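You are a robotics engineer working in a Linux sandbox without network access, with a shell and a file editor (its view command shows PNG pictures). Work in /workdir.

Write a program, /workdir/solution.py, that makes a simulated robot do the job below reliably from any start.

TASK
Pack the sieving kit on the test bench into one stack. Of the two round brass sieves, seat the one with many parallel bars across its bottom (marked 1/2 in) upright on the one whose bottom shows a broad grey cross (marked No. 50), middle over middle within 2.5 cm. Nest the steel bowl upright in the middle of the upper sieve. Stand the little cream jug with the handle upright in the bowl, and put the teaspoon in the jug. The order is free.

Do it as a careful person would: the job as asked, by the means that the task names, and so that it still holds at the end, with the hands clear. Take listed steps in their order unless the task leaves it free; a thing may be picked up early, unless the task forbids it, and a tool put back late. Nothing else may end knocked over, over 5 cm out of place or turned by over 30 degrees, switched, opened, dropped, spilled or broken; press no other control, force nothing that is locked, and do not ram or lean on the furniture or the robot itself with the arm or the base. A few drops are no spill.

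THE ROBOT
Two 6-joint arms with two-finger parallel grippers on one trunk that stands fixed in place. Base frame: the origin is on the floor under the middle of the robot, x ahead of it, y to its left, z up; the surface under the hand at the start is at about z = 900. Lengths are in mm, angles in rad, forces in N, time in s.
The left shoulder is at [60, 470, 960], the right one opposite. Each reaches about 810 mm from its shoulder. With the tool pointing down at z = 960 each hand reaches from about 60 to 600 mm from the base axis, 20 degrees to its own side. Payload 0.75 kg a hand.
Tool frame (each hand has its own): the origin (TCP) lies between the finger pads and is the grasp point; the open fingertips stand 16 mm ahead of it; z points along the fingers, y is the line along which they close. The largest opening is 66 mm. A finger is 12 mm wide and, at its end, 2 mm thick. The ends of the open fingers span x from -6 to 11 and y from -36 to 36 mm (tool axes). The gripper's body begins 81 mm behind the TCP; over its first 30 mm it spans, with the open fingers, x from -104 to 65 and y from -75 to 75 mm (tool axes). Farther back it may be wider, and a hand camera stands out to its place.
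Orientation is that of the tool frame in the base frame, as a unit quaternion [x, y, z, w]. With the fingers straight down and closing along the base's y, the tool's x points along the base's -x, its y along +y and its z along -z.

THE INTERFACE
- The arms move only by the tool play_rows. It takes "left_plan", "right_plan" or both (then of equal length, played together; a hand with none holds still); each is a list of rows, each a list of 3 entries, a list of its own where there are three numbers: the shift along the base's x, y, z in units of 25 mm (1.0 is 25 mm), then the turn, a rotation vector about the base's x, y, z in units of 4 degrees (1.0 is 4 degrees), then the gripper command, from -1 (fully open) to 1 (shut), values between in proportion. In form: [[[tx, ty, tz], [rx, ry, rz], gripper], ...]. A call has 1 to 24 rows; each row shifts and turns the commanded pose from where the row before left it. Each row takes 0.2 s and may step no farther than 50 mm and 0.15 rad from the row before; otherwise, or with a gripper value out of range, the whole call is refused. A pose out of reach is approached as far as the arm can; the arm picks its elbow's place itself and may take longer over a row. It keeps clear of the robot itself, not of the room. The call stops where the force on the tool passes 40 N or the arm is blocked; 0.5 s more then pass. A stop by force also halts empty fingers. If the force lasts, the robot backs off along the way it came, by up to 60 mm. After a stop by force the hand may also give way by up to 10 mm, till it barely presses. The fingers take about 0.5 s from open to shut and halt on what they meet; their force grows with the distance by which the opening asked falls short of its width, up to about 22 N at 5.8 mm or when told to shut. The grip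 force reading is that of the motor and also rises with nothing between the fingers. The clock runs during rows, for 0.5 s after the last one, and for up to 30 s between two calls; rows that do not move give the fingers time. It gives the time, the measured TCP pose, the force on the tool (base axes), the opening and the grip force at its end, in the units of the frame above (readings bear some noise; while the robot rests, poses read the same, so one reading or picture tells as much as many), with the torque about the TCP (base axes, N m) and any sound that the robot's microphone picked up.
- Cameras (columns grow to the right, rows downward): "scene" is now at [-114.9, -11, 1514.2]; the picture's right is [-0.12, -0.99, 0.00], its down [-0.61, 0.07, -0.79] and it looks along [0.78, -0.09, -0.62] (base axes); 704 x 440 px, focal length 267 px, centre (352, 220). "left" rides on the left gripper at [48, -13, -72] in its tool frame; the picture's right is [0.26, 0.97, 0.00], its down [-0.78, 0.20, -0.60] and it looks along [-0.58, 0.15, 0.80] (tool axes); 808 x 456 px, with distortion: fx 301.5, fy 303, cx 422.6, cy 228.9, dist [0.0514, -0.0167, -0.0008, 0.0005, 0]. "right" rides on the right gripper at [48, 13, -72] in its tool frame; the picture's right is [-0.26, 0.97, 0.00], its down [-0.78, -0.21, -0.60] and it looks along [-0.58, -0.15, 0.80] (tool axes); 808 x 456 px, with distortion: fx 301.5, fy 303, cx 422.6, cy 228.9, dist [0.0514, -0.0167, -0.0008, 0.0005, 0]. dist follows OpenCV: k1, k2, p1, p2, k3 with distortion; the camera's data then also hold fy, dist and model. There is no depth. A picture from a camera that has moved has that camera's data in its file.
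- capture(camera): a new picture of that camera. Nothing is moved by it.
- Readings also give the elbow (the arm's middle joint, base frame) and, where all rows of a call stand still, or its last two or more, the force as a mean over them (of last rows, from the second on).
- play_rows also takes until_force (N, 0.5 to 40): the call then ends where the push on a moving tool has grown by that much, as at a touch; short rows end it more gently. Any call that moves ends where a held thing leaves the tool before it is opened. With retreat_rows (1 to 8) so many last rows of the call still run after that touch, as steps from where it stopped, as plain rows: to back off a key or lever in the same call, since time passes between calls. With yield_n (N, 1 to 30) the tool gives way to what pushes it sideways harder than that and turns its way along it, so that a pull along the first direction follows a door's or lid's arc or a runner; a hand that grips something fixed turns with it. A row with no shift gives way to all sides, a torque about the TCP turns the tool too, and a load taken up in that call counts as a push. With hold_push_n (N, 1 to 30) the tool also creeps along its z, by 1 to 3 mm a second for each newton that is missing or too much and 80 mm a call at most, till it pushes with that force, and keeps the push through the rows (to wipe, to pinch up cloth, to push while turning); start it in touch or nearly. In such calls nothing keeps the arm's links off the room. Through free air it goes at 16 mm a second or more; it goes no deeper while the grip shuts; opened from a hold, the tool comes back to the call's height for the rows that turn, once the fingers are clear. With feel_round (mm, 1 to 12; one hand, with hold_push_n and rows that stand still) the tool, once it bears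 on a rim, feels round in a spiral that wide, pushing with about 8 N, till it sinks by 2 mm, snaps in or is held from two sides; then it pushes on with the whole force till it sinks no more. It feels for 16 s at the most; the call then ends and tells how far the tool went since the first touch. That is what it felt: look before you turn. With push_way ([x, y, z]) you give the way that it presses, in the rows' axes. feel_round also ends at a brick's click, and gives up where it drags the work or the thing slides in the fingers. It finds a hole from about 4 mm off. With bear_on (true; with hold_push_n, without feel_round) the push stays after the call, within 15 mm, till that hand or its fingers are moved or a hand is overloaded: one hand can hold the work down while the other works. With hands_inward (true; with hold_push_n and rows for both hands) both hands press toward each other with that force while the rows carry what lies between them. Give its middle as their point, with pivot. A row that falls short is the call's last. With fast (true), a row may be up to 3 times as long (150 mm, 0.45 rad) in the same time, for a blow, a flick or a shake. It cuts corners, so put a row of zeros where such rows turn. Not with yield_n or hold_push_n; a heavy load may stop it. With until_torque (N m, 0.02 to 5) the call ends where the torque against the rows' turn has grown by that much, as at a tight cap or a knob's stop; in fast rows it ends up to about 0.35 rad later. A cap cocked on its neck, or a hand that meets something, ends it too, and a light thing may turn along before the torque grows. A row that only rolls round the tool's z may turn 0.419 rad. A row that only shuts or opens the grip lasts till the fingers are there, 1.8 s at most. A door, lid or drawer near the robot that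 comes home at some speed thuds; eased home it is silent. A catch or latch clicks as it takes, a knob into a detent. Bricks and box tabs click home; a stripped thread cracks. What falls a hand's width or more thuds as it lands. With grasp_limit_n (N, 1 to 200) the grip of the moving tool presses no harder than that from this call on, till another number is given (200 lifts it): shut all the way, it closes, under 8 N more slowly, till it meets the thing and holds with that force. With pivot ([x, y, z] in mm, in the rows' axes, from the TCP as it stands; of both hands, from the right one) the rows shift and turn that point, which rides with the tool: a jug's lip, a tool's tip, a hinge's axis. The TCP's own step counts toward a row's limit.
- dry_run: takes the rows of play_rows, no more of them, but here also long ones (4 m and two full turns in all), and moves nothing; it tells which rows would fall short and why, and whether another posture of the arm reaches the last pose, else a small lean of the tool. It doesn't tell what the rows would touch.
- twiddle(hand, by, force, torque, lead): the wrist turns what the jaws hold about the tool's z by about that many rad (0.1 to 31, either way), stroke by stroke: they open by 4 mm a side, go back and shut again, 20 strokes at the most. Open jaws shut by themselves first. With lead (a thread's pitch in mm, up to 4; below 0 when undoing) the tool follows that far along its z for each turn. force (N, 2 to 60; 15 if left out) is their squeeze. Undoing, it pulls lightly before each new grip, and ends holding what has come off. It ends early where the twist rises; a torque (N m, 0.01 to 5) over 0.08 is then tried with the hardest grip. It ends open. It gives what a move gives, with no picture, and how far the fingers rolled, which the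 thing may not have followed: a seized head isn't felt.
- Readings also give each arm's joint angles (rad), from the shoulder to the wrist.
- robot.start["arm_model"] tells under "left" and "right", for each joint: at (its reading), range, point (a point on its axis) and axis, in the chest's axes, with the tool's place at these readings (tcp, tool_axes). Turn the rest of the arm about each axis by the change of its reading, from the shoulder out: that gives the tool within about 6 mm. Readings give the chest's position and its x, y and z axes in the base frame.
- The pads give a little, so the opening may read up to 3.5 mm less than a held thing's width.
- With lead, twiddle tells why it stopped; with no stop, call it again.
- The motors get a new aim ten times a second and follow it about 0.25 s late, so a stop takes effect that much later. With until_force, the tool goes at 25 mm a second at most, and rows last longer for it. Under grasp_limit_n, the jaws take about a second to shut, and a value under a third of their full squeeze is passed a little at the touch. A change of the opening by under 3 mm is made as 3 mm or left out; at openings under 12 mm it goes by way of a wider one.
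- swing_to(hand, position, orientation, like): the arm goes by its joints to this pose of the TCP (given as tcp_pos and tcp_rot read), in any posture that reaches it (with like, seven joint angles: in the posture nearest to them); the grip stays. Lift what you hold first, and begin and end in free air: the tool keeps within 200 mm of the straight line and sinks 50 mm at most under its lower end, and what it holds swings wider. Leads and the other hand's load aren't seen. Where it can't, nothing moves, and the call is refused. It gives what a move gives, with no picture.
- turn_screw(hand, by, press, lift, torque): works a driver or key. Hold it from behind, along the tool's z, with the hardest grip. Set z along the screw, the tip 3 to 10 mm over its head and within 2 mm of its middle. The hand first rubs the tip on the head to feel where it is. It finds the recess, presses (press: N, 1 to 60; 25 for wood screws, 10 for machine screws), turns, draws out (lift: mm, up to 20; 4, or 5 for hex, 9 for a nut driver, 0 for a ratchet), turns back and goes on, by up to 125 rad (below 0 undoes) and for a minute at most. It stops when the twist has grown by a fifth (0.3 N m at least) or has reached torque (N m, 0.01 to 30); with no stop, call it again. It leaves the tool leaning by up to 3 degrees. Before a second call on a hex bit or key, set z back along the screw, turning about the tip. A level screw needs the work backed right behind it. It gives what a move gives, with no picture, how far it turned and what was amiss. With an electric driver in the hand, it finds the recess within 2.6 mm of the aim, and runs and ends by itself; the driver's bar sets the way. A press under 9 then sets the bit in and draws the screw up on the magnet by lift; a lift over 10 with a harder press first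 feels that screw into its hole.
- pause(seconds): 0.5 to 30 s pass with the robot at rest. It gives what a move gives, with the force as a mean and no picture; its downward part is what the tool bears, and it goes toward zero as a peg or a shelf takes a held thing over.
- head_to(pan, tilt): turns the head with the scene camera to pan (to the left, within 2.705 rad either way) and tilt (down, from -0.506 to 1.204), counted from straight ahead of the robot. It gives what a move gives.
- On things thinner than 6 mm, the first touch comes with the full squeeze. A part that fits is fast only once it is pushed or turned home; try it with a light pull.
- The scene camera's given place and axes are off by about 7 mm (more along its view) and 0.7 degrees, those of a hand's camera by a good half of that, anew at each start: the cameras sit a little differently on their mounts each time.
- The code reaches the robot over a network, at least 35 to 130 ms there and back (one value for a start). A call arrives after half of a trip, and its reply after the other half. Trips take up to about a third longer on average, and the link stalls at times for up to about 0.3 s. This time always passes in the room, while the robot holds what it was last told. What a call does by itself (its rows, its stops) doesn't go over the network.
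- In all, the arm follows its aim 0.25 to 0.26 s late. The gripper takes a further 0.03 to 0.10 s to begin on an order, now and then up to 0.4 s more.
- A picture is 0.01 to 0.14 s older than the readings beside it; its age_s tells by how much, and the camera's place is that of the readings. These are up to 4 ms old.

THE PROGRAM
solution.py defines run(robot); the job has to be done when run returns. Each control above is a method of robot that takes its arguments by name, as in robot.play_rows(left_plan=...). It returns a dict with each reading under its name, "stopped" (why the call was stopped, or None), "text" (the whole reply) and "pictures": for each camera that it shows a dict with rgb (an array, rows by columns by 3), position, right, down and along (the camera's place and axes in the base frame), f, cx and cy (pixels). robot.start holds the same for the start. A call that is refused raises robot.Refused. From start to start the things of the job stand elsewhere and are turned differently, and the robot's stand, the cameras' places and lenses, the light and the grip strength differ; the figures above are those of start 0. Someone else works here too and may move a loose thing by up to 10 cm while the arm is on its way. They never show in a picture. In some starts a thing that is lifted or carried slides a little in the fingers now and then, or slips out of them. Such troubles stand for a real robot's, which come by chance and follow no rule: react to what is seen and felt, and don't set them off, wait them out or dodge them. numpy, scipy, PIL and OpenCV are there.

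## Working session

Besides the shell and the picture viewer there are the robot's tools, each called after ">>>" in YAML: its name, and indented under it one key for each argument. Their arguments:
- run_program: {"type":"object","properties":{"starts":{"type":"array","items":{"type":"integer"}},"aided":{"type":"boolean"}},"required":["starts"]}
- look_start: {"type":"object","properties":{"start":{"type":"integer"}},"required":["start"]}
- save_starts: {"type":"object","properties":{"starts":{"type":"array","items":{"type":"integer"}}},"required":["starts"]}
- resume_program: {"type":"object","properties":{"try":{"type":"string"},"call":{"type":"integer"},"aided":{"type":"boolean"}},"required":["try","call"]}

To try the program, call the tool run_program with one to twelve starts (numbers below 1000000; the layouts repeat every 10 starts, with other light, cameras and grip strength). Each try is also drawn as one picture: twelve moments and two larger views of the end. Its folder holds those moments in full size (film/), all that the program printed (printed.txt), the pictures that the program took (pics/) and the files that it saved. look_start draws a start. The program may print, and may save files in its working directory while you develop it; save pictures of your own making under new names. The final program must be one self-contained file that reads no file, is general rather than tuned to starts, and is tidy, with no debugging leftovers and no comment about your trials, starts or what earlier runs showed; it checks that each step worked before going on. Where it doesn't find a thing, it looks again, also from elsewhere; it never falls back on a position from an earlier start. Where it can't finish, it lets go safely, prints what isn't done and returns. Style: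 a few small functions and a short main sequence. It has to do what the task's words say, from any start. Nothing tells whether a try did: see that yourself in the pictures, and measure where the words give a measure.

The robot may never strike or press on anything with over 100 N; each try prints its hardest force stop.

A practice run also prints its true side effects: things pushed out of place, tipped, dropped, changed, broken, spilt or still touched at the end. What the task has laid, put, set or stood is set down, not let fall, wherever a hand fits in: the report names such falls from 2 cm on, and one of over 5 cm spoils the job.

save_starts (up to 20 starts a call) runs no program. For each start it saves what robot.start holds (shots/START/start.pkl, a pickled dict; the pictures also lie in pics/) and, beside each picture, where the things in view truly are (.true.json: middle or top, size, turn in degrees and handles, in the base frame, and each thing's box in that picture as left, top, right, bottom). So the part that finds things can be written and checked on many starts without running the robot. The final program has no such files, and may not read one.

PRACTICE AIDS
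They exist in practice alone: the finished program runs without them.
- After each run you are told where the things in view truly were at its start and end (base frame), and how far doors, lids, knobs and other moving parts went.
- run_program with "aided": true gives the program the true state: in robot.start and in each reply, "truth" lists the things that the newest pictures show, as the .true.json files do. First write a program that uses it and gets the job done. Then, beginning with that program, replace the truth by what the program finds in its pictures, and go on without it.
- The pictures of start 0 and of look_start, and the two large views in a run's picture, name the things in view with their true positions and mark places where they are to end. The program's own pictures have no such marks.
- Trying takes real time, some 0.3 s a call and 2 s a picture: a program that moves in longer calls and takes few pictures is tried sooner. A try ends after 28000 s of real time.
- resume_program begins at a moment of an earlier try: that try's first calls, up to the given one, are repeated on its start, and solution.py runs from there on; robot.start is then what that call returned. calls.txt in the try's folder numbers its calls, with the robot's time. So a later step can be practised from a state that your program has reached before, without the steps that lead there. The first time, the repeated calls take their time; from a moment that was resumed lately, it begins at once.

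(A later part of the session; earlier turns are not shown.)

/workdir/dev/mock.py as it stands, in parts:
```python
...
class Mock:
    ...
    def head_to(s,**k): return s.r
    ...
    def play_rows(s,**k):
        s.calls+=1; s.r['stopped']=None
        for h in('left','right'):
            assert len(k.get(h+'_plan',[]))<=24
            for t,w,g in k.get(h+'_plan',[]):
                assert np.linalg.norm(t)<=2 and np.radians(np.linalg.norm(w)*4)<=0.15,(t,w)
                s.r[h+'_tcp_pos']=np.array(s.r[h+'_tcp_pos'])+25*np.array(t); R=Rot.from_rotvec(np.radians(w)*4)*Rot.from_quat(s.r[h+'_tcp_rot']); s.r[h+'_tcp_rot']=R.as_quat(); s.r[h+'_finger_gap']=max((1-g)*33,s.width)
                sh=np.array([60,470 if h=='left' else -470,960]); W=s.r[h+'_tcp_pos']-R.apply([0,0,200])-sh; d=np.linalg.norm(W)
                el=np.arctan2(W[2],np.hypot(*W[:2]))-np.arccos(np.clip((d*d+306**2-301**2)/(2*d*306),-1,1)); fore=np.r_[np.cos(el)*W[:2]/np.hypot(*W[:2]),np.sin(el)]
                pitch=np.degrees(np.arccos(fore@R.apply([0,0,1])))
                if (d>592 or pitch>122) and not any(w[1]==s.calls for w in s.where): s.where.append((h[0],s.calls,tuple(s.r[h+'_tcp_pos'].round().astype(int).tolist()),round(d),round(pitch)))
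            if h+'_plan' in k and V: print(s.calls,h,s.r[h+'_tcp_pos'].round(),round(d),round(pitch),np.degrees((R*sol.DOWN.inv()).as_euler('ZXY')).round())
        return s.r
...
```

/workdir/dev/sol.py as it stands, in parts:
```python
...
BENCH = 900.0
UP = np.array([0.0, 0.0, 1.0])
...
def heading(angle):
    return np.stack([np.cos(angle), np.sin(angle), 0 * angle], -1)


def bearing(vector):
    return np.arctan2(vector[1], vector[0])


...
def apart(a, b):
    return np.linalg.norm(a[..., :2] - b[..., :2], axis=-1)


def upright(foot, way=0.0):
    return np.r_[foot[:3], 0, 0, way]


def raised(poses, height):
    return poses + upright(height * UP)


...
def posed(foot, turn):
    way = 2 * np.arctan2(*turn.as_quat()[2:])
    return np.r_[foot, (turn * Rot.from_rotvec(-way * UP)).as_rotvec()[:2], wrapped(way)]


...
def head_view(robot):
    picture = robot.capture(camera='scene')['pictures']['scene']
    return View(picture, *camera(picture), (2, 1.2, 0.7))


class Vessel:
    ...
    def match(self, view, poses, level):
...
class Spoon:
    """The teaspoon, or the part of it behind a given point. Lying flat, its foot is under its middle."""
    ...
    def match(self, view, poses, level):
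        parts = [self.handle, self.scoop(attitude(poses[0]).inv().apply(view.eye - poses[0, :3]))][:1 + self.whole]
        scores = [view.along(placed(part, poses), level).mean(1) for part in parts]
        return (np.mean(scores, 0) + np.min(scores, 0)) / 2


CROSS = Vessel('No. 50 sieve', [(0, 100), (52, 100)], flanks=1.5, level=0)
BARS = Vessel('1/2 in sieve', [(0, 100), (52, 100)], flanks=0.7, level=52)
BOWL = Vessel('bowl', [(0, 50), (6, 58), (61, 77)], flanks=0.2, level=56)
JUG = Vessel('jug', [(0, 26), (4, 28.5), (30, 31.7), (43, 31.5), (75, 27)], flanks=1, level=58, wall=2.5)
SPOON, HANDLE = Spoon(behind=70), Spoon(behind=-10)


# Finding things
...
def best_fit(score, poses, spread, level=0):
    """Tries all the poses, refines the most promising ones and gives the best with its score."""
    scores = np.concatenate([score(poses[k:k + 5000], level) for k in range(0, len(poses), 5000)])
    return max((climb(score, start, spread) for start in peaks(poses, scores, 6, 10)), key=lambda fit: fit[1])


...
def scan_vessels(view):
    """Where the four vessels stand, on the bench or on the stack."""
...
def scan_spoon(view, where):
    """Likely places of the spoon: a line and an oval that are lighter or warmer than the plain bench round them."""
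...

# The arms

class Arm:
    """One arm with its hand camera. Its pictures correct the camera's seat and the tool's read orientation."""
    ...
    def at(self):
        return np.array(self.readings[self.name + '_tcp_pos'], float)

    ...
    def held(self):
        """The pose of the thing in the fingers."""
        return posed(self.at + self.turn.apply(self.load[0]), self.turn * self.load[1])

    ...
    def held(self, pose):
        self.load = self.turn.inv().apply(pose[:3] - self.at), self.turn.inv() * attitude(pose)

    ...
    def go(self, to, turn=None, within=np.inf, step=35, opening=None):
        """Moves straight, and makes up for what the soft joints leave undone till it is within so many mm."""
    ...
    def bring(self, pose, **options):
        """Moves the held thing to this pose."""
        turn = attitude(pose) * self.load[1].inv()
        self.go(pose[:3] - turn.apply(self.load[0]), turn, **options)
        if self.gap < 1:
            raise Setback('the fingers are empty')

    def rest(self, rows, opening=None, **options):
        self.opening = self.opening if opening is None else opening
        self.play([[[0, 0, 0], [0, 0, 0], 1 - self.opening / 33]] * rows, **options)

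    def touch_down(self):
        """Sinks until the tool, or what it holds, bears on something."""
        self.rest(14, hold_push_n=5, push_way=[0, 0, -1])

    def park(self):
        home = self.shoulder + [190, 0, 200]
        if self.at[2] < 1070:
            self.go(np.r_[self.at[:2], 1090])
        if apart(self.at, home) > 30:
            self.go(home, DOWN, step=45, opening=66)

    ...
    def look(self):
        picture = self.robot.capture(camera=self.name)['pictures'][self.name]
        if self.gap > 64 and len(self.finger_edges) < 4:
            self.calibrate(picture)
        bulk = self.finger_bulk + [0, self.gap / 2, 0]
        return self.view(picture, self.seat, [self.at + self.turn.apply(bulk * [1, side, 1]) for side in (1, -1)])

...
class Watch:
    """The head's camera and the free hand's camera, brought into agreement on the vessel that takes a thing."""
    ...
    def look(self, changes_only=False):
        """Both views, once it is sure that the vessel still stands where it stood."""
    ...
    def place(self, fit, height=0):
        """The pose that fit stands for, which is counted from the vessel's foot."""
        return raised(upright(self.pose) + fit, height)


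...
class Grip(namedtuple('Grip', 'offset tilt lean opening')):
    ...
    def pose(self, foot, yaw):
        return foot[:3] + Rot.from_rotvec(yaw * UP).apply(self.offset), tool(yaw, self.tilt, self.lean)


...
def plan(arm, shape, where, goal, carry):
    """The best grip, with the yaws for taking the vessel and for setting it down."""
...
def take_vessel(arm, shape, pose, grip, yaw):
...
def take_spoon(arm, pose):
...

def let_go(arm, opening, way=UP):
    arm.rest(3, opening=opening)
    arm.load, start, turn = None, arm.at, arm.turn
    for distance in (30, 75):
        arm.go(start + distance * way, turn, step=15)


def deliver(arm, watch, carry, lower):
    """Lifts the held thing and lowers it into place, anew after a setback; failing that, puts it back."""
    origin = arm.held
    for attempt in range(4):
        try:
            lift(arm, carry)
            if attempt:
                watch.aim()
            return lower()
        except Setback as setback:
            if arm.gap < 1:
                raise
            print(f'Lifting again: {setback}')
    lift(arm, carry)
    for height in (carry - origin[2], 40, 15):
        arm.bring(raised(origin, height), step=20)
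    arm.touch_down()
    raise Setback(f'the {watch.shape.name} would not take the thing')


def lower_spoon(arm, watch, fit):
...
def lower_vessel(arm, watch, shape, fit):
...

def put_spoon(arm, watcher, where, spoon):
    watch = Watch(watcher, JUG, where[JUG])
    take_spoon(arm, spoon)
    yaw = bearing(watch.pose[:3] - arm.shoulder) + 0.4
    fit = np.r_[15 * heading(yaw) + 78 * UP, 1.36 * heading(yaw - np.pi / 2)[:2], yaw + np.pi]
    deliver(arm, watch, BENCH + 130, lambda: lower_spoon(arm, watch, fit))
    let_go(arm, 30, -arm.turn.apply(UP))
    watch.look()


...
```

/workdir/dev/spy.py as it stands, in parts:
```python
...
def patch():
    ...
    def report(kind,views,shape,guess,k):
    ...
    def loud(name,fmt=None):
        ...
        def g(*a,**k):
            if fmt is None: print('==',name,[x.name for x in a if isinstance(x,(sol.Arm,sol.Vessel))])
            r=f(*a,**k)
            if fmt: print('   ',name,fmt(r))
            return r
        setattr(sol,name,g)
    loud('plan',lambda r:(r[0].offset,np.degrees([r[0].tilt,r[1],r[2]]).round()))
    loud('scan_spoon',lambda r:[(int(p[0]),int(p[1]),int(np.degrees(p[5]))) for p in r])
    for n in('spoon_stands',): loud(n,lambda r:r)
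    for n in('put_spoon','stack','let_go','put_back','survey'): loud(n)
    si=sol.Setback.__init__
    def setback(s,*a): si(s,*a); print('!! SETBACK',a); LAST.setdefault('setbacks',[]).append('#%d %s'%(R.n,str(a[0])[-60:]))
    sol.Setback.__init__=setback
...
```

```bash
cd /workdir; cp dev/sol.py dev/sol_v2.py; python3 - <<'EOF'
import re
p='dev/sol.py'; s=open(p).read()
old=s[s.index('def let_go('):s.index('def deliver(')]
new='''def let_go(arm, way=UP):
    arm.rest(3, opening=min(arm.gap + 22, 66))
    arm.load, start, turn = None, arm.at, arm.turn
    for distance in (30, 75):
        arm.go(start + distance * way, turn, step=15)


'''
s=s.replace(old,new)
s=s.replace('''    for height in (carry - origin[2], 40, 15):
        arm.bring(raised(origin, height), step=20)
    arm.touch_down()
    raise''','''    for height in (carry - origin[2], 40, 15):
        arm.bring(raised(origin, height), step=20)
    raise''')
old=s[s.index('def put_spoon('):]
new='''def put_spoon(arm, watcher, jug, spoon):
    watch = Watch(watcher, JUG, jug)
    take_spoon(arm, spoon)
    yaw = bearing(watch.pose[:3] - arm.shoulder) + 0.4
    fit = np.r_[15 * heading(yaw) + 78 * UP, 1.36 * heading(yaw - np.pi / 2)[:2], yaw + np.pi]
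    deliver(arm, watch, jug[2] + 130, lambda: lower_spoon(arm, watch, fit))
    let_go(arm, -arm.turn.apply(UP))
    arm.park()
    return spoon_stands(watch.look(changes_only=True), watch.pose)


def stack(arm, watcher, where, shape, base):
    watch = Watch(watcher, base, where[base])
    carry = BENCH + {BARS: 90, BOWL: 160, JUG: 150}[shape]
    seat = upright((shape.level - base.level) * UP)
    grip, take, put = plan(arm, shape, where, watch.place(seat), carry)
    take_vessel(arm, shape, where[shape], grip, take)
    way = arm.held[5] + put - take
    fit = seat + upright((-6 if shape is JUG else 0) * heading(way), way)
    deliver(arm, watch, carry, lambda: lower_vessel(arm, watch, shape, fit))
    let_go(arm)


def withdraw(arm):
    """Sets down whatever the hand holds, lets go and parks."""
    height = np.inf
    while arm.load and arm.gap > 1 and arm.at[2] < height - 5:
        height = arm.at[2]
        arm.touch_down()
    if arm.opening == 0:
        let_go(arm)
    arm.park()


def survey(robot, arms, misses):
    """A view of the whole bench with the hands clear; after each miss it is taken from elsewhere."""
    for arm in arms:
        withdraw(arm)
    robot.head_to(pan=[-0.1, -0.3, 0.1][misses % 3], tilt=0.8)
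    return head_view(robot)


def nearest_first(arms, pose):
    return sorted(arms, key=lambda arm: apart(arm.shoulder, pose))


def run(robot):
    readings = dict(robot.start)
    arms = [Arm(robot, name, readings) for name in ('left', 'right')]
    steps, spoon_in, spoon_tries, misses = STACK, False, 0, 0
    for _ in range(16):
        try:
            view = survey(robot, arms, misses)
            where = scan_vessels(view)
            steps = [(shape, base) for shape, base in STACK if not seated(where[shape], where[base])]
            if not spoon_in and spoon_tries < 6:
                spoon_tries += 1
                spoon = scan_spoon(view, where)[0]
                spoon_in = put_spoon(*nearest_first(arms, spoon), where[JUG], spoon)
            elif steps:
                stack(*nearest_first(arms, where[steps[0][0]]), where, *steps[0])
            else:
                break
            misses = 0
        except (Setback, robot.Refused) as setback:
            print(f'Looking again: {setback}')
            misses += 1
    for arm in arms:
        withdraw(arm)
    for shape, base in steps + [(SPOON, JUG)] * (not spoon_in):
        print(f'Not done: the {shape.name} is not in the {base.name}')
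'''
s=s.replace(old,new)
s=s.replace('''SPOON, HANDLE = Spoon(behind=70), Spoon(behind=-10)
''','''SPOON, HANDLE = Spoon(behind=70), Spoon(behind=-10)
STACK = [(BARS, CROSS), (BOWL, BARS), (JUG, BOWL)]
''')
s=s.replace('''# The arms
''','''def seated(pose, base):
    return pose[2] > base[2] + 1 and apart(pose, base) < 20


def spoon_stands(views, jug):
    """Whether the spoon's handle leans out over the jug's rim."""
    poses = []
    for way, slope, roll in itertools.product(np.arange(0, 6.2, 0.15), (1.1, 1.2, 1.3), np.arange(0, 6.2, 0.785)):
        turn = Rot.from_euler('ZYX', [way, slope, roll])
        poses.append(posed(jug[:3] + JUG.height * UP - 21 * heading(way) - turn.apply([-10, 0, 8]), turn))
    quality = best_fit(lambda trials, level: np.mean([HANDLE.match(view, trials, level) for view in views], 0),
                       np.array(poses), [3, 3, 1, 0.04, 0.04, 0.04])[1]
    return quality > 0.2


# The arms
''')
open(p,'w').write(s)
p='dev/mock.py'; s=open(p).read()
s=s.replace("s.calls+=1; s.r['stopped']=None\n","s.calls+=1; s.r['stopped']=None\n        if 'hold_push_n' in k:\n            h='left' if 'left_plan' in k else 'right'; s.r[h+'_tcp_pos']=np.array(s.r[h+'_tcp_pos'])-[0,0,14]\n")
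open(p,'w').write(s)
p='dev/spy.py'; s=open(p).read()
s=s.replace("    for n in('spoon_stands',): loud(n,lambda r:r)\n","""    ss=sol.spoon_stands
    def stands(views,jug,*a,**k):
        r=ss(views,jug,*a,**k); report('stands',views,sol.HANDLE,None,dict(jug=jug)); return r
    sol.spoon_stands=stands
""").replace("'put_back','survey'","'survey'")
open(p,'w').write(s)
EOF
python3 dev/mock.py 0 1 2 3 4 5 6 7 8 9
```

```text
0  1/2 in sieve (0, -99, 30) [   0.  -80. -100.] |  bowl (0, 74, 53) [30. 70. 90.] |  jug (2, 0, 60) [45. 40. 50.] |84 
     [('l', 44, (353, 30, 1090), 602, 109)]
1  1/2 in sieve (0, -99, 30) [  0. -80. -90.] |  bowl (0, 74, 53) [30. 70. 90.] |  jug (2, 0, 60) [45. 40. 60.] |85 
     [('l', 44, (331, 30, 1090), 597, 108)]
2  1/2 in sieve (0, -99, 30) [   0.  -80. -120.] |  bowl (0, 74, 53) [ 15.  70. 100.] |  jug (2, 0, 60) [40. 50. 50.] |84 
     [('l', 44, (356, 31, 1090), 597, 104)]
3  1/2 in sieve (0, -99, 30) [  0. -80. -90.] |  bowl (0, 74, 53) [ 15.  70. 120.] |  jug (2, 0, 60) [40. 40. 60.] |84 
     []
4  1/2 in sieve (0, -99, 30) [   0.  -70. -110.] |  bowl (0, 74, 53) [42. 70. 80.] |  jug (2, 0, 60) [50. 30. 50.] |83 
     [('r', 13, (519, -138, 1017), 593, 94), ('l', 43, (403, 57, 1090), 604, 109)]
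5  1/2 in sieve (0, -99, 30) [   0.  -80. -110.] |  bowl (0, 74, 53) [  0.  70. 120.] |  jug (2, 0, 60) [35. 40. 50.] |83 
     [('l', 43, (330, 15, 1090), 600, 107)]
6  1/2 in sieve (0, -99, 30) [   0.  -80. -110.] |  bowl (0, 74, 53) [  0.  60. 120.] |  jug (2, 0, 60) [35. 40. 50.] |84 
     [('l', 44, (328, 6, 1090), 606, 113)]
7  1/2 in sieve (0, -99, 30) [   0.  -80. -100.] |  bowl (0, 74, 53) [42. 70. 90.] |  jug (2, 0, 60) [50. 40. 50.] |85 
     [('r', 4, (469, -115, 1065), 596, 102), ('l', 44, (387, 57, 1090), 599, 107)]
8  1/2 in sieve (0, -99, 30) [   0.  -80. -110.] |  bowl (0, 74, 53) [  0.  60. 110.] |  jug (2, 0, 60) [35. 40. 60.] |84 
     [('l', 44, (302, 9, 1090), 594, 105)]
9  1/2 in sieve (0, -99, 30) [  15.  -80. -110.] |  bowl (0, 74, 53) [30. 60. 90.] |  jug (2, 0, 60) [45. 30. 50.] |85 
     [('l', 44, (399, 15, 1090), 604, 101)]
```

>>> run_program:
  starts: [0,1,3]
  aided: true

```text
start 0: the program ran to its end; ended at 610 s after 425 calls; force stops 2, the hardest at 40 N; side effects: none; picture: runs/016_start0/film.png
truly, at the start (base frame, mm): test sieve middle [447.0, 255.0, 926.0], turned 179.0 degrees; test sieve middle [450.0, 13.0, 926.0], turned 0.0 degrees; weighing bowl middle [445.0, -297.0, 930.0], turned 0.0 degrees; creamer jug middle [412.0, -200.0, 937.0], turned 0.0 degrees; teaspoon middle [410.0, -115.0, 907.0], turned 0.0 degrees; gauge plunger middle [655.0, -50.0, 1093.0], slid to -0.0 (shut 0.0, open 75.0); bench balance tare key middle [549.0, -405.0, 938.0], slid to -0.0 (shut 0.0, open 3.0); hot plate dial middle [584.0, 235.0, 939.0], turned to 0.0 degrees (shut 0.0, open 140.0)
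truly, at the end (base frame, mm): test sieve middle [403.0, 33.0, 978.0], turned -121.0 degrees; test sieve middle [396.0, 36.0, 926.0], turned 4.0 degrees; weighing bowl middle [445.0, -297.0, 930.0], turned 0.0 degrees; creamer jug middle [412.0, -200.0, 937.0], turned 0.0 degrees; teaspoon middle [420.0, -193.0, 968.0], turned -145.0 degrees; pan of damp stone middle [410.0, 490.0, 952.0], turned -87.0 degrees; pan of damp stone middle [410.0, 490.0, 917.0], turned -90.0 degrees; tin of asphalt binder middle [410.0, 660.0, 927.0], turned 0.0 degrees; sample cup middle [560.0, 490.0, 955.0], turned 0.0 degrees; bench balance tare key middle [549.0, -405.0, 938.0], slid to -0.0 (shut 0.0, open 3.0); asphalt core middle [410.0, 770.0, 931.0], turned 0.0 degrees; sample oven door middle [495.0, 823.0, 1137.0], turned to 0.0 degrees (shut 0.0, open 110.0)
truly, parts that move: gauge plunger slides from 0 (shut) to 75 (open) mm: -0 at the start, -0 to -0 on the way, -0 at the end; bench balance tare key slides from 0 (shut) to 3 (open) mm: -0 at the start, -0 to -0 on the way, -0 at the end; hot plate dial turns from 0 (shut) to 140 (open) degrees: 0 at the start, 0 to 0 on the way, 0 at the end; sample oven power switch turns from -12 (shut) to 12 (open) degrees: -12 at the start, -12 to -12 on the way, -12 at the end; sample oven door turns from 0 (shut) to 110 (open) degrees: 0 at the start, 0 to 0 on the way, 0 at the end; bags drawer slides from 0 (shut) to 368 (open) mm: 0 at the start, 0 to 0 on the way, 0 at the end
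['#97  after the stop); the commanded pose is now the measured one', '#118  after the stop); the commanded pose is now the measured one', '#150 the 1/2 in sieve has been moved', '#165 the bowl does not sit in the middle', '#181 the bowl does not sit in the middle', '#189 the 1/2 in sieve has been moved', '#193 the 1/2 in sieve would not take the thing', '#247 the fingers missed the bowl', '#265 the fingers missed the bowl', '#283 the fingers missed the bowl', '#302 the fingers missed the bowl', '#321 the fingers missed the bowl', '#340 the fingers missed the bowl', '#361 the fingers missed the bowl', '#380 the fingers missed the bowl', '#400 the fingers missed the bowl', '#420 the fingers missed the bowl']

start 1: the program ran to its end; ended at 241 s after 172 calls; force stops 0; side effects: none; picture: runs/016_start1/film.png
truly, at the start (base frame, mm): test sieve middle [427.0, 249.0, 926.0], turned 179.0 degrees; test sieve middle [430.0, 30.0, 926.0], turned 0.0 degrees; weighing bowl middle [400.0, -377.0, 930.0], turned -115.0 degrees; creamer jug middle [381.0, -224.0, 937.0], turned 3.0 degrees; teaspoon middle [410.0, -115.0, 907.0], turned 0.0 degrees; pan of damp stone middle [410.0, 490.0, 952.0], turned -87.0 degrees; pan of damp stone middle [410.0, 490.0, 917.0], turned -90.0 degrees; tin of asphalt binder middle [410.0, 660.0, 927.0], turned 0.0 degrees; sample cup middle [560.0, 490.0, 955.0], turned 0.0 degrees; bench balance tare key middle [549.0, -405.0, 938.0], slid to -0.0 (shut 0.0, open 3.0); sample oven power switch middle [506.0, 715.0, 957.0], turned to -12.0 degrees (shut -12.0, open 12.0); asphalt core middle [410.0, 770.0, 931.0], turned 0.0 degrees; sample oven door middle [495.0, 823.0, 1137.0], turned to 0.0 degrees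 (shut 0.0, open 110.0); gauge plunger middle [655.0, -50.0, 1093.0], slid to -0.0 (shut 0.0, open 75.0); hot plate dial middle [584.0, 235.0, 939.0], turned to 0.0 degrees (shut 0.0, open 140.0); bench balance middle [660.0, -340.0, 929.0], turned -90.0 degrees
truly, at the end (base frame, mm): test sieve middle [425.0, 29.0, 978.0], turned 162.0 degrees; test sieve middle [430.0, 30.0, 926.0], turned 0.0 degrees; weighing bowl middle [427.0, 29.0, 986.0], turned -83.0 degrees; creamer jug middle [422.0, 44.0, 997.0], turned 25.0 degrees; teaspoon middle [418.0, 52.0, 1022.0], turned -106.0 degrees; pan of damp stone middle [410.0, 490.0, 952.0], turned -87.0 degrees; pan of damp stone middle [410.0, 490.0, 917.0], turned -90.0 degrees; tin of asphalt binder middle [410.0, 660.0, 927.0], turned 0.0 degrees; sample cup middle [560.0, 490.0, 955.0], turned 0.0 degrees; bench balance tare key middle [549.0, -405.0, 938.0], slid to -0.0 (shut 0.0, open 3.0); asphalt core middle [410.0, 770.0, 931.0], turned 0.0 degrees; sample oven door middle [495.0, 823.0, 1137.0], turned to 0.0 degrees (shut 0.0, open 110.0)
truly, parts that move: bench balance tare key slides from 0 (shut) to 3 (open) mm: -0 at the start, -0 to -0 on the way, -0 at the end; sample oven power switch turns from -12 (shut) to 12 (open) degrees: -12 at the start, -12 to -12 on the way, -12 at the end; sample oven door turns from 0 (shut) to 110 (open) degrees: 0 at the start, 0 to 0 on the way, 0 at the end; gauge plunger slides from 0 (shut) to 75 (open) mm: -0 at the start, -0 to -0 on the way, -0 at the end; hot plate dial turns from 0 (shut) to 140 (open) degrees: 0 at the start, 0 to 0 on the way, 0 at the end; bags drawer slides from 0 (shut) to 368 (open) mm: 0 at the start, 0 to 0 on the way, 0 at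 the end
['#126 ng left the tool; the commanded pose is now the measured one', '#150 the jug is not where it was expected']

start 3: the program ran to its end; ended at 227 s after 165 calls; force stops 0; side effects: none; picture: runs/016_start3/film.png
truly, at the start (base frame, mm): test sieve middle [451.0, 265.0, 926.0], turned -89.0 degrees; test sieve middle [401.0, 28.0, 926.0], turned 98.0 degrees; weighing bowl middle [445.0, -297.0, 930.0], turned 0.0 degrees; creamer jug middle [412.0, -200.0, 937.0], turned 0.0 degrees; teaspoon middle [427.0, -114.0, 907.0], turned -2.0 degrees; gauge plunger middle [655.0, -50.0, 1093.0], slid to -0.0 (shut 0.0, open 75.0); bench balance tare key middle [549.0, -405.0, 938.0], slid to -0.0 (shut 0.0, open 3.0); hot plate dial middle [584.0, 235.0, 939.0], turned to 0.0 degrees (shut 0.0, open 140.0)
truly, at the end (base frame, mm): test sieve middle [454.0, 3.0, 978.0], turned -119.0 degrees; test sieve middle [461.0, 6.0, 926.0], turned 97.0 degrees; weighing bowl middle [464.0, -1.0, 986.0], turned 10.0 degrees; creamer jug middle [477.0, -2.0, 997.0], turned -26.0 degrees; teaspoon middle [481.0, 7.0, 1022.0], turned -153.0 degrees; pan of damp stone middle [410.0, 490.0, 952.0], turned -87.0 degrees; pan of damp stone middle [410.0, 490.0, 917.0], turned -90.0 degrees; tin of asphalt binder middle [410.0, 660.0, 927.0], turned 0.0 degrees; sample cup middle [560.0, 490.0, 955.0], turned 0.0 degrees; bench balance tare key middle [549.0, -405.0, 938.0], slid to -0.0 (shut 0.0, open 3.0); sample oven door middle [495.0, 823.0, 1137.0], turned to 0.0 degrees (shut 0.0, open 110.0)
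truly, parts that move: gauge plunger slides from 0 (shut) to 75 (open) mm: -0 at the start, -0 to -0 on the way, -0 at the end; bench balance tare key slides from 0 (shut) to 3 (open) mm: -0 at the start, -0 to -0 on the way, -0 at the end; hot plate dial turns from 0 (shut) to 140 (open) degrees: 0 at the start, 0 to 0 on the way, 0 at the end; sample oven door turns from 0 (shut) to 110 (open) degrees: 0 at the start, 0 to 0 on the way, 0 at the end; bags drawer slides from 0 (shut) to 368 (open) mm: 0 at the start, 0 to 0 on the way, 0 at the end; discs drawer slides from 0 (shut) to 368 (open) mm: 0 at the start, 0 to 0 on the way, 0 at the end; sample oven power switch turns from -12 (shut) to 12 (open) degrees: -12 at the start, -12 to -12 on the way, -12 at the end
['#36 the teaspoon has not gone into the jug']
```

```bash
cd /workdir/runs/016_start0; awk '/#6[0-9] /{f=1} f' notes.txt | awk '/#270 /{exit} 1' | cut -c1-170 | grep -v scan | head -175
```

```text
 #60 l d [  4   0 -21] at [346 235 949] F [ 1 -3  6] gap 40.1  
 #61 l d [  3   1 -23] at [348 236 926] F [ 1 -2  7] gap 40.1  
 #62 l d [0 0 0] at [348 237 926] F [ 2 -1 10] gap 3.4  
 #63 l d [ 0  0 94] at [348 237 997] F [  0   0 -14] gap 3.4  
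 #64 l d [ 0  0 23] at [ 350  235 1021] F [  1  -2 -14] gap 3.4  
 #65 l d [ -44 -213   -1] at [ 305   24 1029] F [ -9  23 -14] gap 3.4  
    find ['s66', 'r67'] No. 50 sieve q0.53 [405  40 900] d[0 1 0] lean [0 0 0] ERR [8 7 0] true [397  33 900] tilt 0 yaw 3.0
    find ['s66', 'r67'] 1/2 in sieve q0.26 [ 415   40 1017] d[11  0 15] lean [-1 -5  0] ERR [11  7  1] true [ 404   33 1016] tilt 6 yaw 173.0
 #68 l d [ -8   0 -20] at [ 297   21 1015] F [ 0 -1  0] gap 3.4  
 #69 l d [  0   2 -11] at [ 297   25 1004] F [-3  5 -2] gap 3.4  
    find ['s70', 'r71'] No. 50 sieve q0.52 [405  40 900] d[0 0 0] lean [0 0 0] ERR [8 7 0] true [397  33 900] tilt 0 yaw 3.0
    find ['s70', 'r71'] 1/2 in sieve q0.33 [404  42 981] d[-1  1  1] lean [0 0 0] ERR [9 8 1] true [395  34 980] tilt 1 yaw 173.0
 #72 l d [  2  -2 -14] at [298  23 990] F [ 1 -2  2] gap 3.4  
 #73 l PUSH 3.4s [0 0 0] at [298  23 974] F [  5 -13  18] gap 3.4  
    find ['s74', 'r75'] No. 50 sieve q0.48 [406  40 900] d[0 0 0] lean [0 0 0] ERR [9 7 0] true [397  33 900] tilt 0 yaw 3.0
    find ['s74', 'r75'] 1/2 in sieve q0.25 [409  42 950] d[ 3  2 -2] lean [0 1 0] ERR [12  9 -3] true [397  33 953] tilt 0 yaw 173.0
== let_go ['left']
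 #76 l d [0 0 0] at [299  23 971] F [ 1 -3  7] gap 25.2  
 #77 l d [ 0  0 30] at [299  23 995] F [-8 19 -7] gap 25.2  
 #78 l d [ 0  0 51] at [ 298   21 1048] F [-10  23 -10] gap 25.2  
== survey []
 #79 l d [ 0  0 42] at [ 298   19 1088] F [-12  23 -13] gap 25.2  
 #80 l d [-48 451  72] at [ 257  470 1163] F [ 5 -1 -2] gap 65.3  
 #81 r d [   0 -273   30] at [ 246 -464 1158] F [ -7   1 -12] gap 65.6  
== stack ['left', 'right', 'bowl', '1/2 in sieve']
 #84 r d [  1 272 -29] at [ 248 -202 1129] F [-4 -8 -7] gap 65.6  
    find ['s85'] 1/2 in sieve q0.68 [404  39 952] d[0 0 0] lean [0 0 0] ERR [7 6 0] true [397  33 952] tilt 0 yaw 173.0
    find ['r86'] 1/2 in sieve q0.69 [399  32 947] d[-5 -8 -5] lean [0 1 0] ERR [ 2 -1 -5] true [397  33 952] tilt 0 yaw 173.0
    plan ((0, -74, 53), array([   0., -100., -110.]))
 #87 l d [ 121 -351   12] at [ 365  147 1169] F [-16  18 -20] gap 65.3  
 #88 l d [ 12 -26 -43] at [ 376  124 1131] F [ 3 -2  8] gap 65.3  
    find ['l89'] bowl q0.45 [392  54 952] d[30 17 -4] lean [4 2 0] ERR [-53 351  52] true [ 445 -297  900] tilt 0 yaw 0.0
 #90 l d [-80 -64 -26] at [ 296   57 1089] F [  8 -18   7] gap 36.4  
 #91 l d [-1  3 17] at [ 295   60 1101] F [ 0  0 -7] gap 36.4  
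 #92 l d [ 17  -3 -48] at [ 312   58 1059] F [  8 -19   7] gap 36.4  
 #93 l d [  7  -2 -28] at [ 318   57 1042] F [ 2 -9  6] gap 36.4  
 #94 l d [  8  -2 -31] at [ 322   56 1024] F [  1 -10  22] gap 36.7  
 #95 l d [  3  -1 -13] at [ 324   55 1024] F [-9  8 21] gap 36.4  
 #96 l d [  1   0 -13] at [ 324   55 1024] F [-12  14  26] gap 36.4  
 #97 l d [  1   0 -13] at [ 324   54 1024] F [ 4 -8  5] gap 36.4 the force on the tool passed its limit at 40 N (the readings 
!! SETBACK ('stopped in row 2 (left hand): the force on the tool passed its limit at 40 N (the readings are from after the stop); the commanded pose is now the measured o
Looking again: stopped in row 2 (left hand): the force on the tool passed its limit at 40 N (the readings are from after the stop); the commanded pose is now the measured
== survey []
 #98 l d [ 0  0 66] at [ 324   55 1090] F [-10  19 -10] gap 36.4  
 #99 l d [-74 415  70] at [ 256  467 1166] F [ 9 -1  7] gap 66.0  
 #100 r d [   1 -271   30] at [ 247 -468 1163] F [ -8   1 -11] gap 65.6  
== stack ['left', 'right', 'bowl', '1/2 in sieve']
 #103 r d [  4 276 -33] at [ 253 -198 1129] F [-6 -9 -9] gap 65.6  
    find ['s104'] 1/2 in sieve q0.73 [409  40 952] d[0 0 0] lean [0 0 0] ERR [9 8 0] true [400  32 952] tilt 0 yaw 173.0
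    find ['r105'] 1/2 in sieve q0.74 [405  29 948] d[ -4 -10  -4] lean [0 0 0] ERR [ 5 -3 -4] true [400  32 952] tilt 0 yaw 173.0
    plan ((0, -74, 53), array([   0., -100., -110.]))
 #106 l d [ 128 -355   10] at [ 360  177 1170] F [-16  18 -20] gap 66.0  
 #107 l d [ 22 -64 -44] at [ 375  134 1138] F [-18  22 -23] gap 66.0  
 #108 l d [  7 -20 -12] at [ 374  132 1138] F [-1  3 -2] gap 66.0  
 #109 l d [  8 -19 -12] at [ 378  126 1132] F [-18  21 -25] gap 66.0  
 #110 l d [  4 -13  -6] at [ 377  125 1122] F [ 12 -12   8] gap 66.0  
    find ['l111'] bowl q0.45 [402  41 956] d[35 11  0] lean [0 0 0] ERR [-43 338  56] true [ 445 -297  900] tilt 0 yaw 0.0
 #112 l d [-80 -67 -18] at [ 292   56 1100] F [ 10 -23  12] gap 36.0  
 #113 l d [ 22  -1 -49] at [ 314   58 1051] F [  9 -22   8] gap 36.0  
 #114 l d [  7  -4 -21] at [ 319   56 1039] F [  4 -12   6] gap 36.0  
 #115 l d [  9  -4 -31] at [ 326   55 1024] F [-1 -3 13] gap 36.0  
 #116 l d [  2  -2 -16] at [ 326   54 1024] F [-10  15  19] gap 36.0  
 #117 l d [  1  -2 -15] at [ 327   54 1024] F [-14  23  26] gap 36.0  
 #118 l d [  0  -1 -15] at [ 328   52 1025] F [  7 -15   9] gap 35.7 the force on the tool passed its limit at 40 N (the readings 
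!! SETBACK ('stopped in row 2 (left hand): the force on the tool passed its limit at 40 N (the readings are from after the stop); the commanded pose is now the measured o
Looking again: stopped in row 2 (left hand): the force on the tool passed its limit at 40 N (the readings are from after the stop); the commanded pose is now the measured
== survey []
 #119 l d [ 0  0 65] at [ 328   54 1092] F [ -9  19 -11] gap 36.0  
 #120 l d [-78 416  68] at [ 255  464 1166] F [10 -1  8] gap 66.0  
 #121 r d [  -3 -275   29] at [ 248 -470 1162] F [ -8   2 -12] gap 65.6  
== stack ['left', 'right', 'bowl', '1/2 in sieve']
 #124 r d [ -1 274 -31] at [ 247 -200 1129] F [-6 -9 -8] gap 65.6  
    find ['s125'] 1/2 in sieve q0.71 [406  36 952] d[0 1 0] lean [0 0 0] ERR [4 6 0] true [402  30 952] tilt 0 yaw 174.0
    find ['r126'] 1/2 in sieve q0.71 [408  26 949] d[  2 -10  -3] lean [0 0 0] ERR [ 6 -4 -3] true [402  30 952] tilt 0 yaw 174.0
    plan ((0, -74, 53), array([   0., -100., -110.]))
 #127 l d [ 128 -346   11] at [ 358  177 1171] F [-16  18 -20] gap 66.0  
 #128 l d [ 23 -58 -45] at [ 377  132 1134] F [-16  20 -20] gap 66.0  
 #129 l d [  5 -13  -8] at [ 381  124 1128] F [-17  21 -25] gap 66.0  
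    find ['l130'] bowl q0.48 [401  39 958] d[35  4  2] lean [-4 -1  0] ERR [-44 336  59] true [ 445 -297  900] tilt 0 yaw 0.0
 #131 l d [-86 -54 -28] at [ 291   70 1085] F [ 10 -20   9] gap 36.0  
 #132 l d [ 4  0 15] at [ 293   70 1096] F [ 0 -2 -7] gap 36.0  
 #133 l d [ 18  -3 -48] at [ 313   69 1056] F [  8 -18   6] gap 36.0  
 #134 l d [-1 -2 -8] at [ 313   70 1055] F [ 2 -2  1] gap 36.0  
 #135 l d [-1 -2 -7] at [ 309   70 1052] F [-7 17 -8] gap 36.0  
 #136 l d [  9  -4 -25] at [ 317   64 1033] F [ 0 -3  7] gap 36.0  
 #137 l d [  8   0 -27] at [ 324   64 1005] F [ 1 -3  6] gap 36.0  
 #138 l d [0 0 0] at [ 326   65 1001] F [-1  4  0] gap 4.8  
 #139 l d [  0   0 108] at [ 324   64 1100] F [-11  21 -17] gap 8.8  
 #140 l d [13 -3 -1] at [ 336   59 1100] F [ 4 -9  5] gap 8.8  
    find ['s141', 'r142'] 1/2 in sieve q0.23 [397  44 952] d[-10   8   0] lean [0 0 0] ERR [ 1  7 52] true [396  37 900] tilt 0 yaw 4.0
    find ['s141', 'r142'] bowl q0.22 [ 403   17 1046] d[ -2 -17  -4] lean [  4  -2 -10] ERR [-42 314 146] true [ 445 -297  900] tilt 0 yaw 0.0
 #143 l d [ -5  30 -28] at [ 336   88 1057] F [ 11 -21   3] gap 8.8  
 #144 l d [ -4   1 -18] at [ 333   91 1041] F [ 12 -18   3] gap 7.8  
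    find ['s145', 'r146'] 1/2 in sieve q0.26 [397  47 952] d[1 3 0] lean [0 0 0] ERR [-21 -13 -17] true [418  60 969] tilt 12 yaw 179.0
    find ['s145', 'r146'] bowl q0.33 [400  46 977] d[  3   0 -11] lean [  2   6 -10] ERR [-45 343  77] true [ 445 -297  900] tilt 0 yaw 0.0
 #147 l d [ -9   3 -15] at [ 323   96 1026] F [ 10 -17   0] gap 7.8  
 #148 l PUSH 3.4s [0 0 0] at [ 322   96 1007] F [  6 -12   8] gap 6.8  
    find ['s149', 'r150'] 1/2 in sieve q0.53 [420  71 952] d[23 24  0] lean [0 0 0] ERR [5 7 0] true [415  64 952] tilt 0 yaw 179.0
!! SETBACK ('the 1/2 in sieve has been moved',)
Lifting again: the 1/2 in sieve has been moved
 #151 l d [  0   0 105] at [ 322   94 1100] F [ -4   7 -15] gap 8.2  
 #152 r d [18 34 -1] at [ 264 -166 1128] F [ -5 -10  -8] gap 65.6  
    find ['s153'] 1/2 in sieve q0.34 [355  49 952] d[-65 -22   0] lean [0 0 0] ERR [-41  12  52] true [396  37 900] tilt 0 yaw 4.0
    find ['r154'] 1/2 in sieve q0.35 [374  18 925] d[ 19 -31 -27] lean [1 4 0] ERR [-22 -19  25] true [396  37 900] tilt 0 yaw 4.0
 #155 l d [-41   2   2] at [ 285   92 1100] F [  7 -14  -1] gap 8.2  
    find ['s156', 'r157'] 1/2 in sieve q0.35 [356  49 952] d[1 0 0] lean [0 0 0] ERR [-40  12  52] true [396  37 900] tilt 0 yaw 4.0
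    find ['s156', 'r157'] bowl q0.41 [ 333   53 1060] d[-25   8  15] lean [  4   2 -10] ERR [-112  350  160] true [ 445 -297  900] tilt 0 yaw 0.0
 #158 l d [ 22  -1 -48] at [ 303   94 1052] F [  8 -19   0] gap 8.2  
 #159 l d [  4  -3 -29] at [ 305   94 1029] F [  5 -10   1] gap 8.2  
    find ['s160', 'r161'] 1/2 in sieve q0.42 [356  49 952] d[1 0 0] lean [0 0 0] ERR [-41 -12 -14] true [397  61 966] tilt 5 yaw 179.0
    find ['s160', 'r161'] bowl q0.47 [ 360   52 1003] d[5 1 9] lean [  1  -1 -10] ERR [-85 349 103] true [ 445 -297  900] tilt 0 yaw 0.0
 #162 l d [ -3  -2 -32] at [ 304   93 1009] F [ 2 -3  4] gap 7.1  
 #163 l PUSH 3.4s [0 0 0] at [ 304   91 1008] F [ 1 -1  1] gap 7.5  
    find ['s164', 'r165'] 1/2 in sieve q0.44 [354  49 952] d[-2  0  0] lean [0 0 0] ERR [-46 -11   0] true [400  60 952] tilt 0 yaw 180.0
    find ['s164', 'r165'] bowl q0.50 [359  48 994] d[-1  0  9] lean [  3  -5 -10] ERR [-86 345  94] true [ 445 -297  900] tilt 0 yaw 0.0
!! SETBACK ('the bowl does not sit in the middle',)
Lifting again: the bowl does not sit in the middle
 #166 l d [ 0  0 66] at [ 304   91 1055] F [ -1   1 -14] gap 8.2  
 #167 l d [ 0  0 20] at [ 305   90 1071] F [  0   0 -13] gap 8.2  
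 #168 r d [-48 -31   0] at [ 221 -190 1125] F [8 9 6] gap 65.6  
    find ['s169'] 1/2 in sieve q0.36 [365  46 952] d[10 -3  0] lean [0 0 0] ERR [-31  10  52] true [396  36 900] tilt 0 yaw 4.0
    find ['r170'] 1/2 in sieve q0.35 [414  57 963] d[49 11 11] lean [ 1 -1  0] ERR [ 16   0 -47] true [ 398   57 1010] tilt 4 yaw 179.0
 #171 l d [7 1 2] at [ 312   92 1075] F [ -2   2 -11] gap 8.2  
    find ['s172', 'r173'] 1/2 in sieve q0.27 [364  46 952] d[0 0 0] lean [0 0 0] ERR [-32  10  52] true [396  36 900] tilt 0 yaw 4.0
    find ['s172', 'r173'] bowl q0.31 [ 368   45 1035] d[  4  -3 -23] lean [ -2  -3 -10] ERR [-77 342 135] true [ 445 -297  900] tilt 0 yaw 0.0
 #174 l d [-1  0 -9] at [ 309   93 1081] F [-10  14 -14] gap 8.2  
 #175 l d [  2  -1 -51] at [ 311   91 1039] F [ 0 -2  4] gap 8.2  
    find ['s176', 'r177'] 1/2 in sieve q0.30 [366  48 952] d[2 2 0] lean [0 0 0] ERR [-32  -8 -17] true [398  56 969] tilt 10 yaw 179.0
    find ['s176', 'r177'] bowl q0.33 [369  45 993] d[ 3  0 -1] lean [ -1   2 -10] ERR [-76 342  93] true [ 445 -297  900] tilt 0 yaw 0.0
 #178 l d [ -4   2 -23] at [ 306   94 1013] F [ 3 -4  2] gap 6.5  
 #179 l PUSH 3.4s [0 0 0] at [ 307   92 1009] F [-1  2 -1] gap 6.5  
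    find ['s180', 'r181'] 1/2 in sieve q0.33 [358  46 952] d[-8 -2  0] lean [0 0 0] ERR [-42 -15   0] true [400  61 952] tilt 0 yaw -180.0
    find ['s180', 'r181'] bowl q0.36 [371  38 954] d[  4  -8 -11] lean [ -6   3 -10] ERR [-74 335  55] true [ 445 -297  900] tilt 0 yaw 0.0
!! SETBACK ('the bowl does not sit in the middle',)
Lifting again: the bowl does not sit in the middle
 #182 l d [  0   0 106] at [ 306   92 1099] F [ -4   8 -14] gap 7.8  
 #183 l d [ 1  0 15] at [ 307   89 1108] F [ 1 -3 -8] gap 7.8  
 #184 r d [-1 -5  5] at [ 218 -195 1129] F [ 6 10  9] gap 65.6  
    find ['s185'] 1/2 in sieve q0.32 [437  64 952] d[79 18  0] lean [0 0 0] ERR [41 28 52] true [396  36 900] tilt 0 yaw 4.0
    find ['r186'] 1/2 in sieve q0.23 [458  93 963] d[21 29 11] lean [ 1 -4  0] ERR [62 57 63] true [396  36 900] tilt 0 yaw 4.0
 #187 l d [63 24  1] at [ 367  114 1121] F [-12  13 -15] gap 7.8  
    find ['s188', 'r189'] 1/2 in sieve q0.25 [350  48 952] d[-87 -16   0] lean [0 0 0] ERR [-46  12  52] true [396  36 900] tilt 0 yaw 4.0
!! SETBACK ('the 1/2 in sieve has been moved',)
Lifting again: the 1/2 in sieve has been moved
 #190 l d [ 0  0 -7] at [ 369  114 1115] F [ 3 -4  5] gap 7.8  
 #191 l d [-45 -26   2] at [ 323   92 1117] F [ -9  16 -15] gap 7.8  
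 #192 l d [  1  -3 -68] at [ 324   88 1054] F [ 1 -2  3] gap 7.8  
 #193 l d [  0   1 -30] at [ 323   87 1025] F [ 0 -2  4] gap 7.1  
!! SETBACK ('the 1/2 in sieve would not take the thing',)
Looking again: the 1/2 in sieve would not take the thing
== survey []
 #194 l PUSH 3.3s [0 0 0] at [ 324   87 1009] F [ 0 -5  9] gap 6.1  
 #195 l PUSH 3.4s [0 0 0] at [ 324   87 1009] F [ 0 -1  6] gap 6.1  
== let_go ['left']
 #196 l d [0 0 0] at [ 325   87 1009] F [-1  4  2] gap 28.2  
 #197 l d [ 0  0 30] at [ 326   89 1027] F [-3  6 -7] gap 28.2  
 #198 l d [ 0 -2 57] at [ 327   84 1076] F [ 0  0 -9] gap 28.2  
 #199 l d [-77 385  84] at [ 254  470 1177] F [ 1 -1 -9] gap 66.0  
 #200 r d [  32 -272   31] at [ 244 -469 1165] F [ -7   2 -12] gap 65.6  
== stack ['left', 'right', '1/2 in sieve', 'No. 50 sieve']
 #203 r d [  3 279 -35] at [ 251 -198 1126] F [-5 -8 -8] gap 65.6  
    find ['s204'] No. 50 sieve q0.51 [402  42 900] d[-1 -1  0] lean [0 0 0] ERR [6 6 0] true [396  36 900] tilt 0 yaw 4.0
    find ['r205'] No. 50 sieve q0.58 [394  19 887] d[ -8 -23 -13] lean [-2  1  0] ERR [ -2 -17 -13] true [396  36 900] tilt 0 yaw 4.0
    plan ((0, 99, 30), array([  0., -10.,  30.]))
 #206 l d [  99 -373   -7] at [ 341  128 1171] F [-14  19 -19] gap 66.0  
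 #207 l d [ 11 -29 -49] at [ 353  102 1125] F [ 2 -2  8] gap 66.0  
    find ['l208'] 1/2 in sieve q0.69 [430  67 949] d[ -5 -17  -3] lean [0 0 0] ERR [  2 -10  -3] true [428  77 952] tilt 0 yaw -170.0
 #209 l d [ 96  81 -48] at [ 451  176 1063] F [ 18 -12   9] gap 40.1  
 #210 l d [-2  7 13] at [ 450  183 1072] F [ 20 -15  10] gap 40.1  
 #211 l d [ -3  -9 -50] at [ 445  177 1022] F [ 19 -13   6] gap 40.1  
 #212 l d [  2  -8 -23] at [ 446  173 1006] F [12 -7  6] gap 40.1  
 #213 l d [  0  -7 -28] at [446 167 988] F [ 3 -1  7] gap 40.1  
 #214 l d [  0  -1 -11] at [446 166 977] F [0 0 6] gap 40.1  
 #215 l d [0 0 0] at [447 167 971] F [0 1 1] gap 4.4  
 #216 l d [ 0  0 42] at [ 445  168 1003] F [-13   9 -12] gap 4.1  
```

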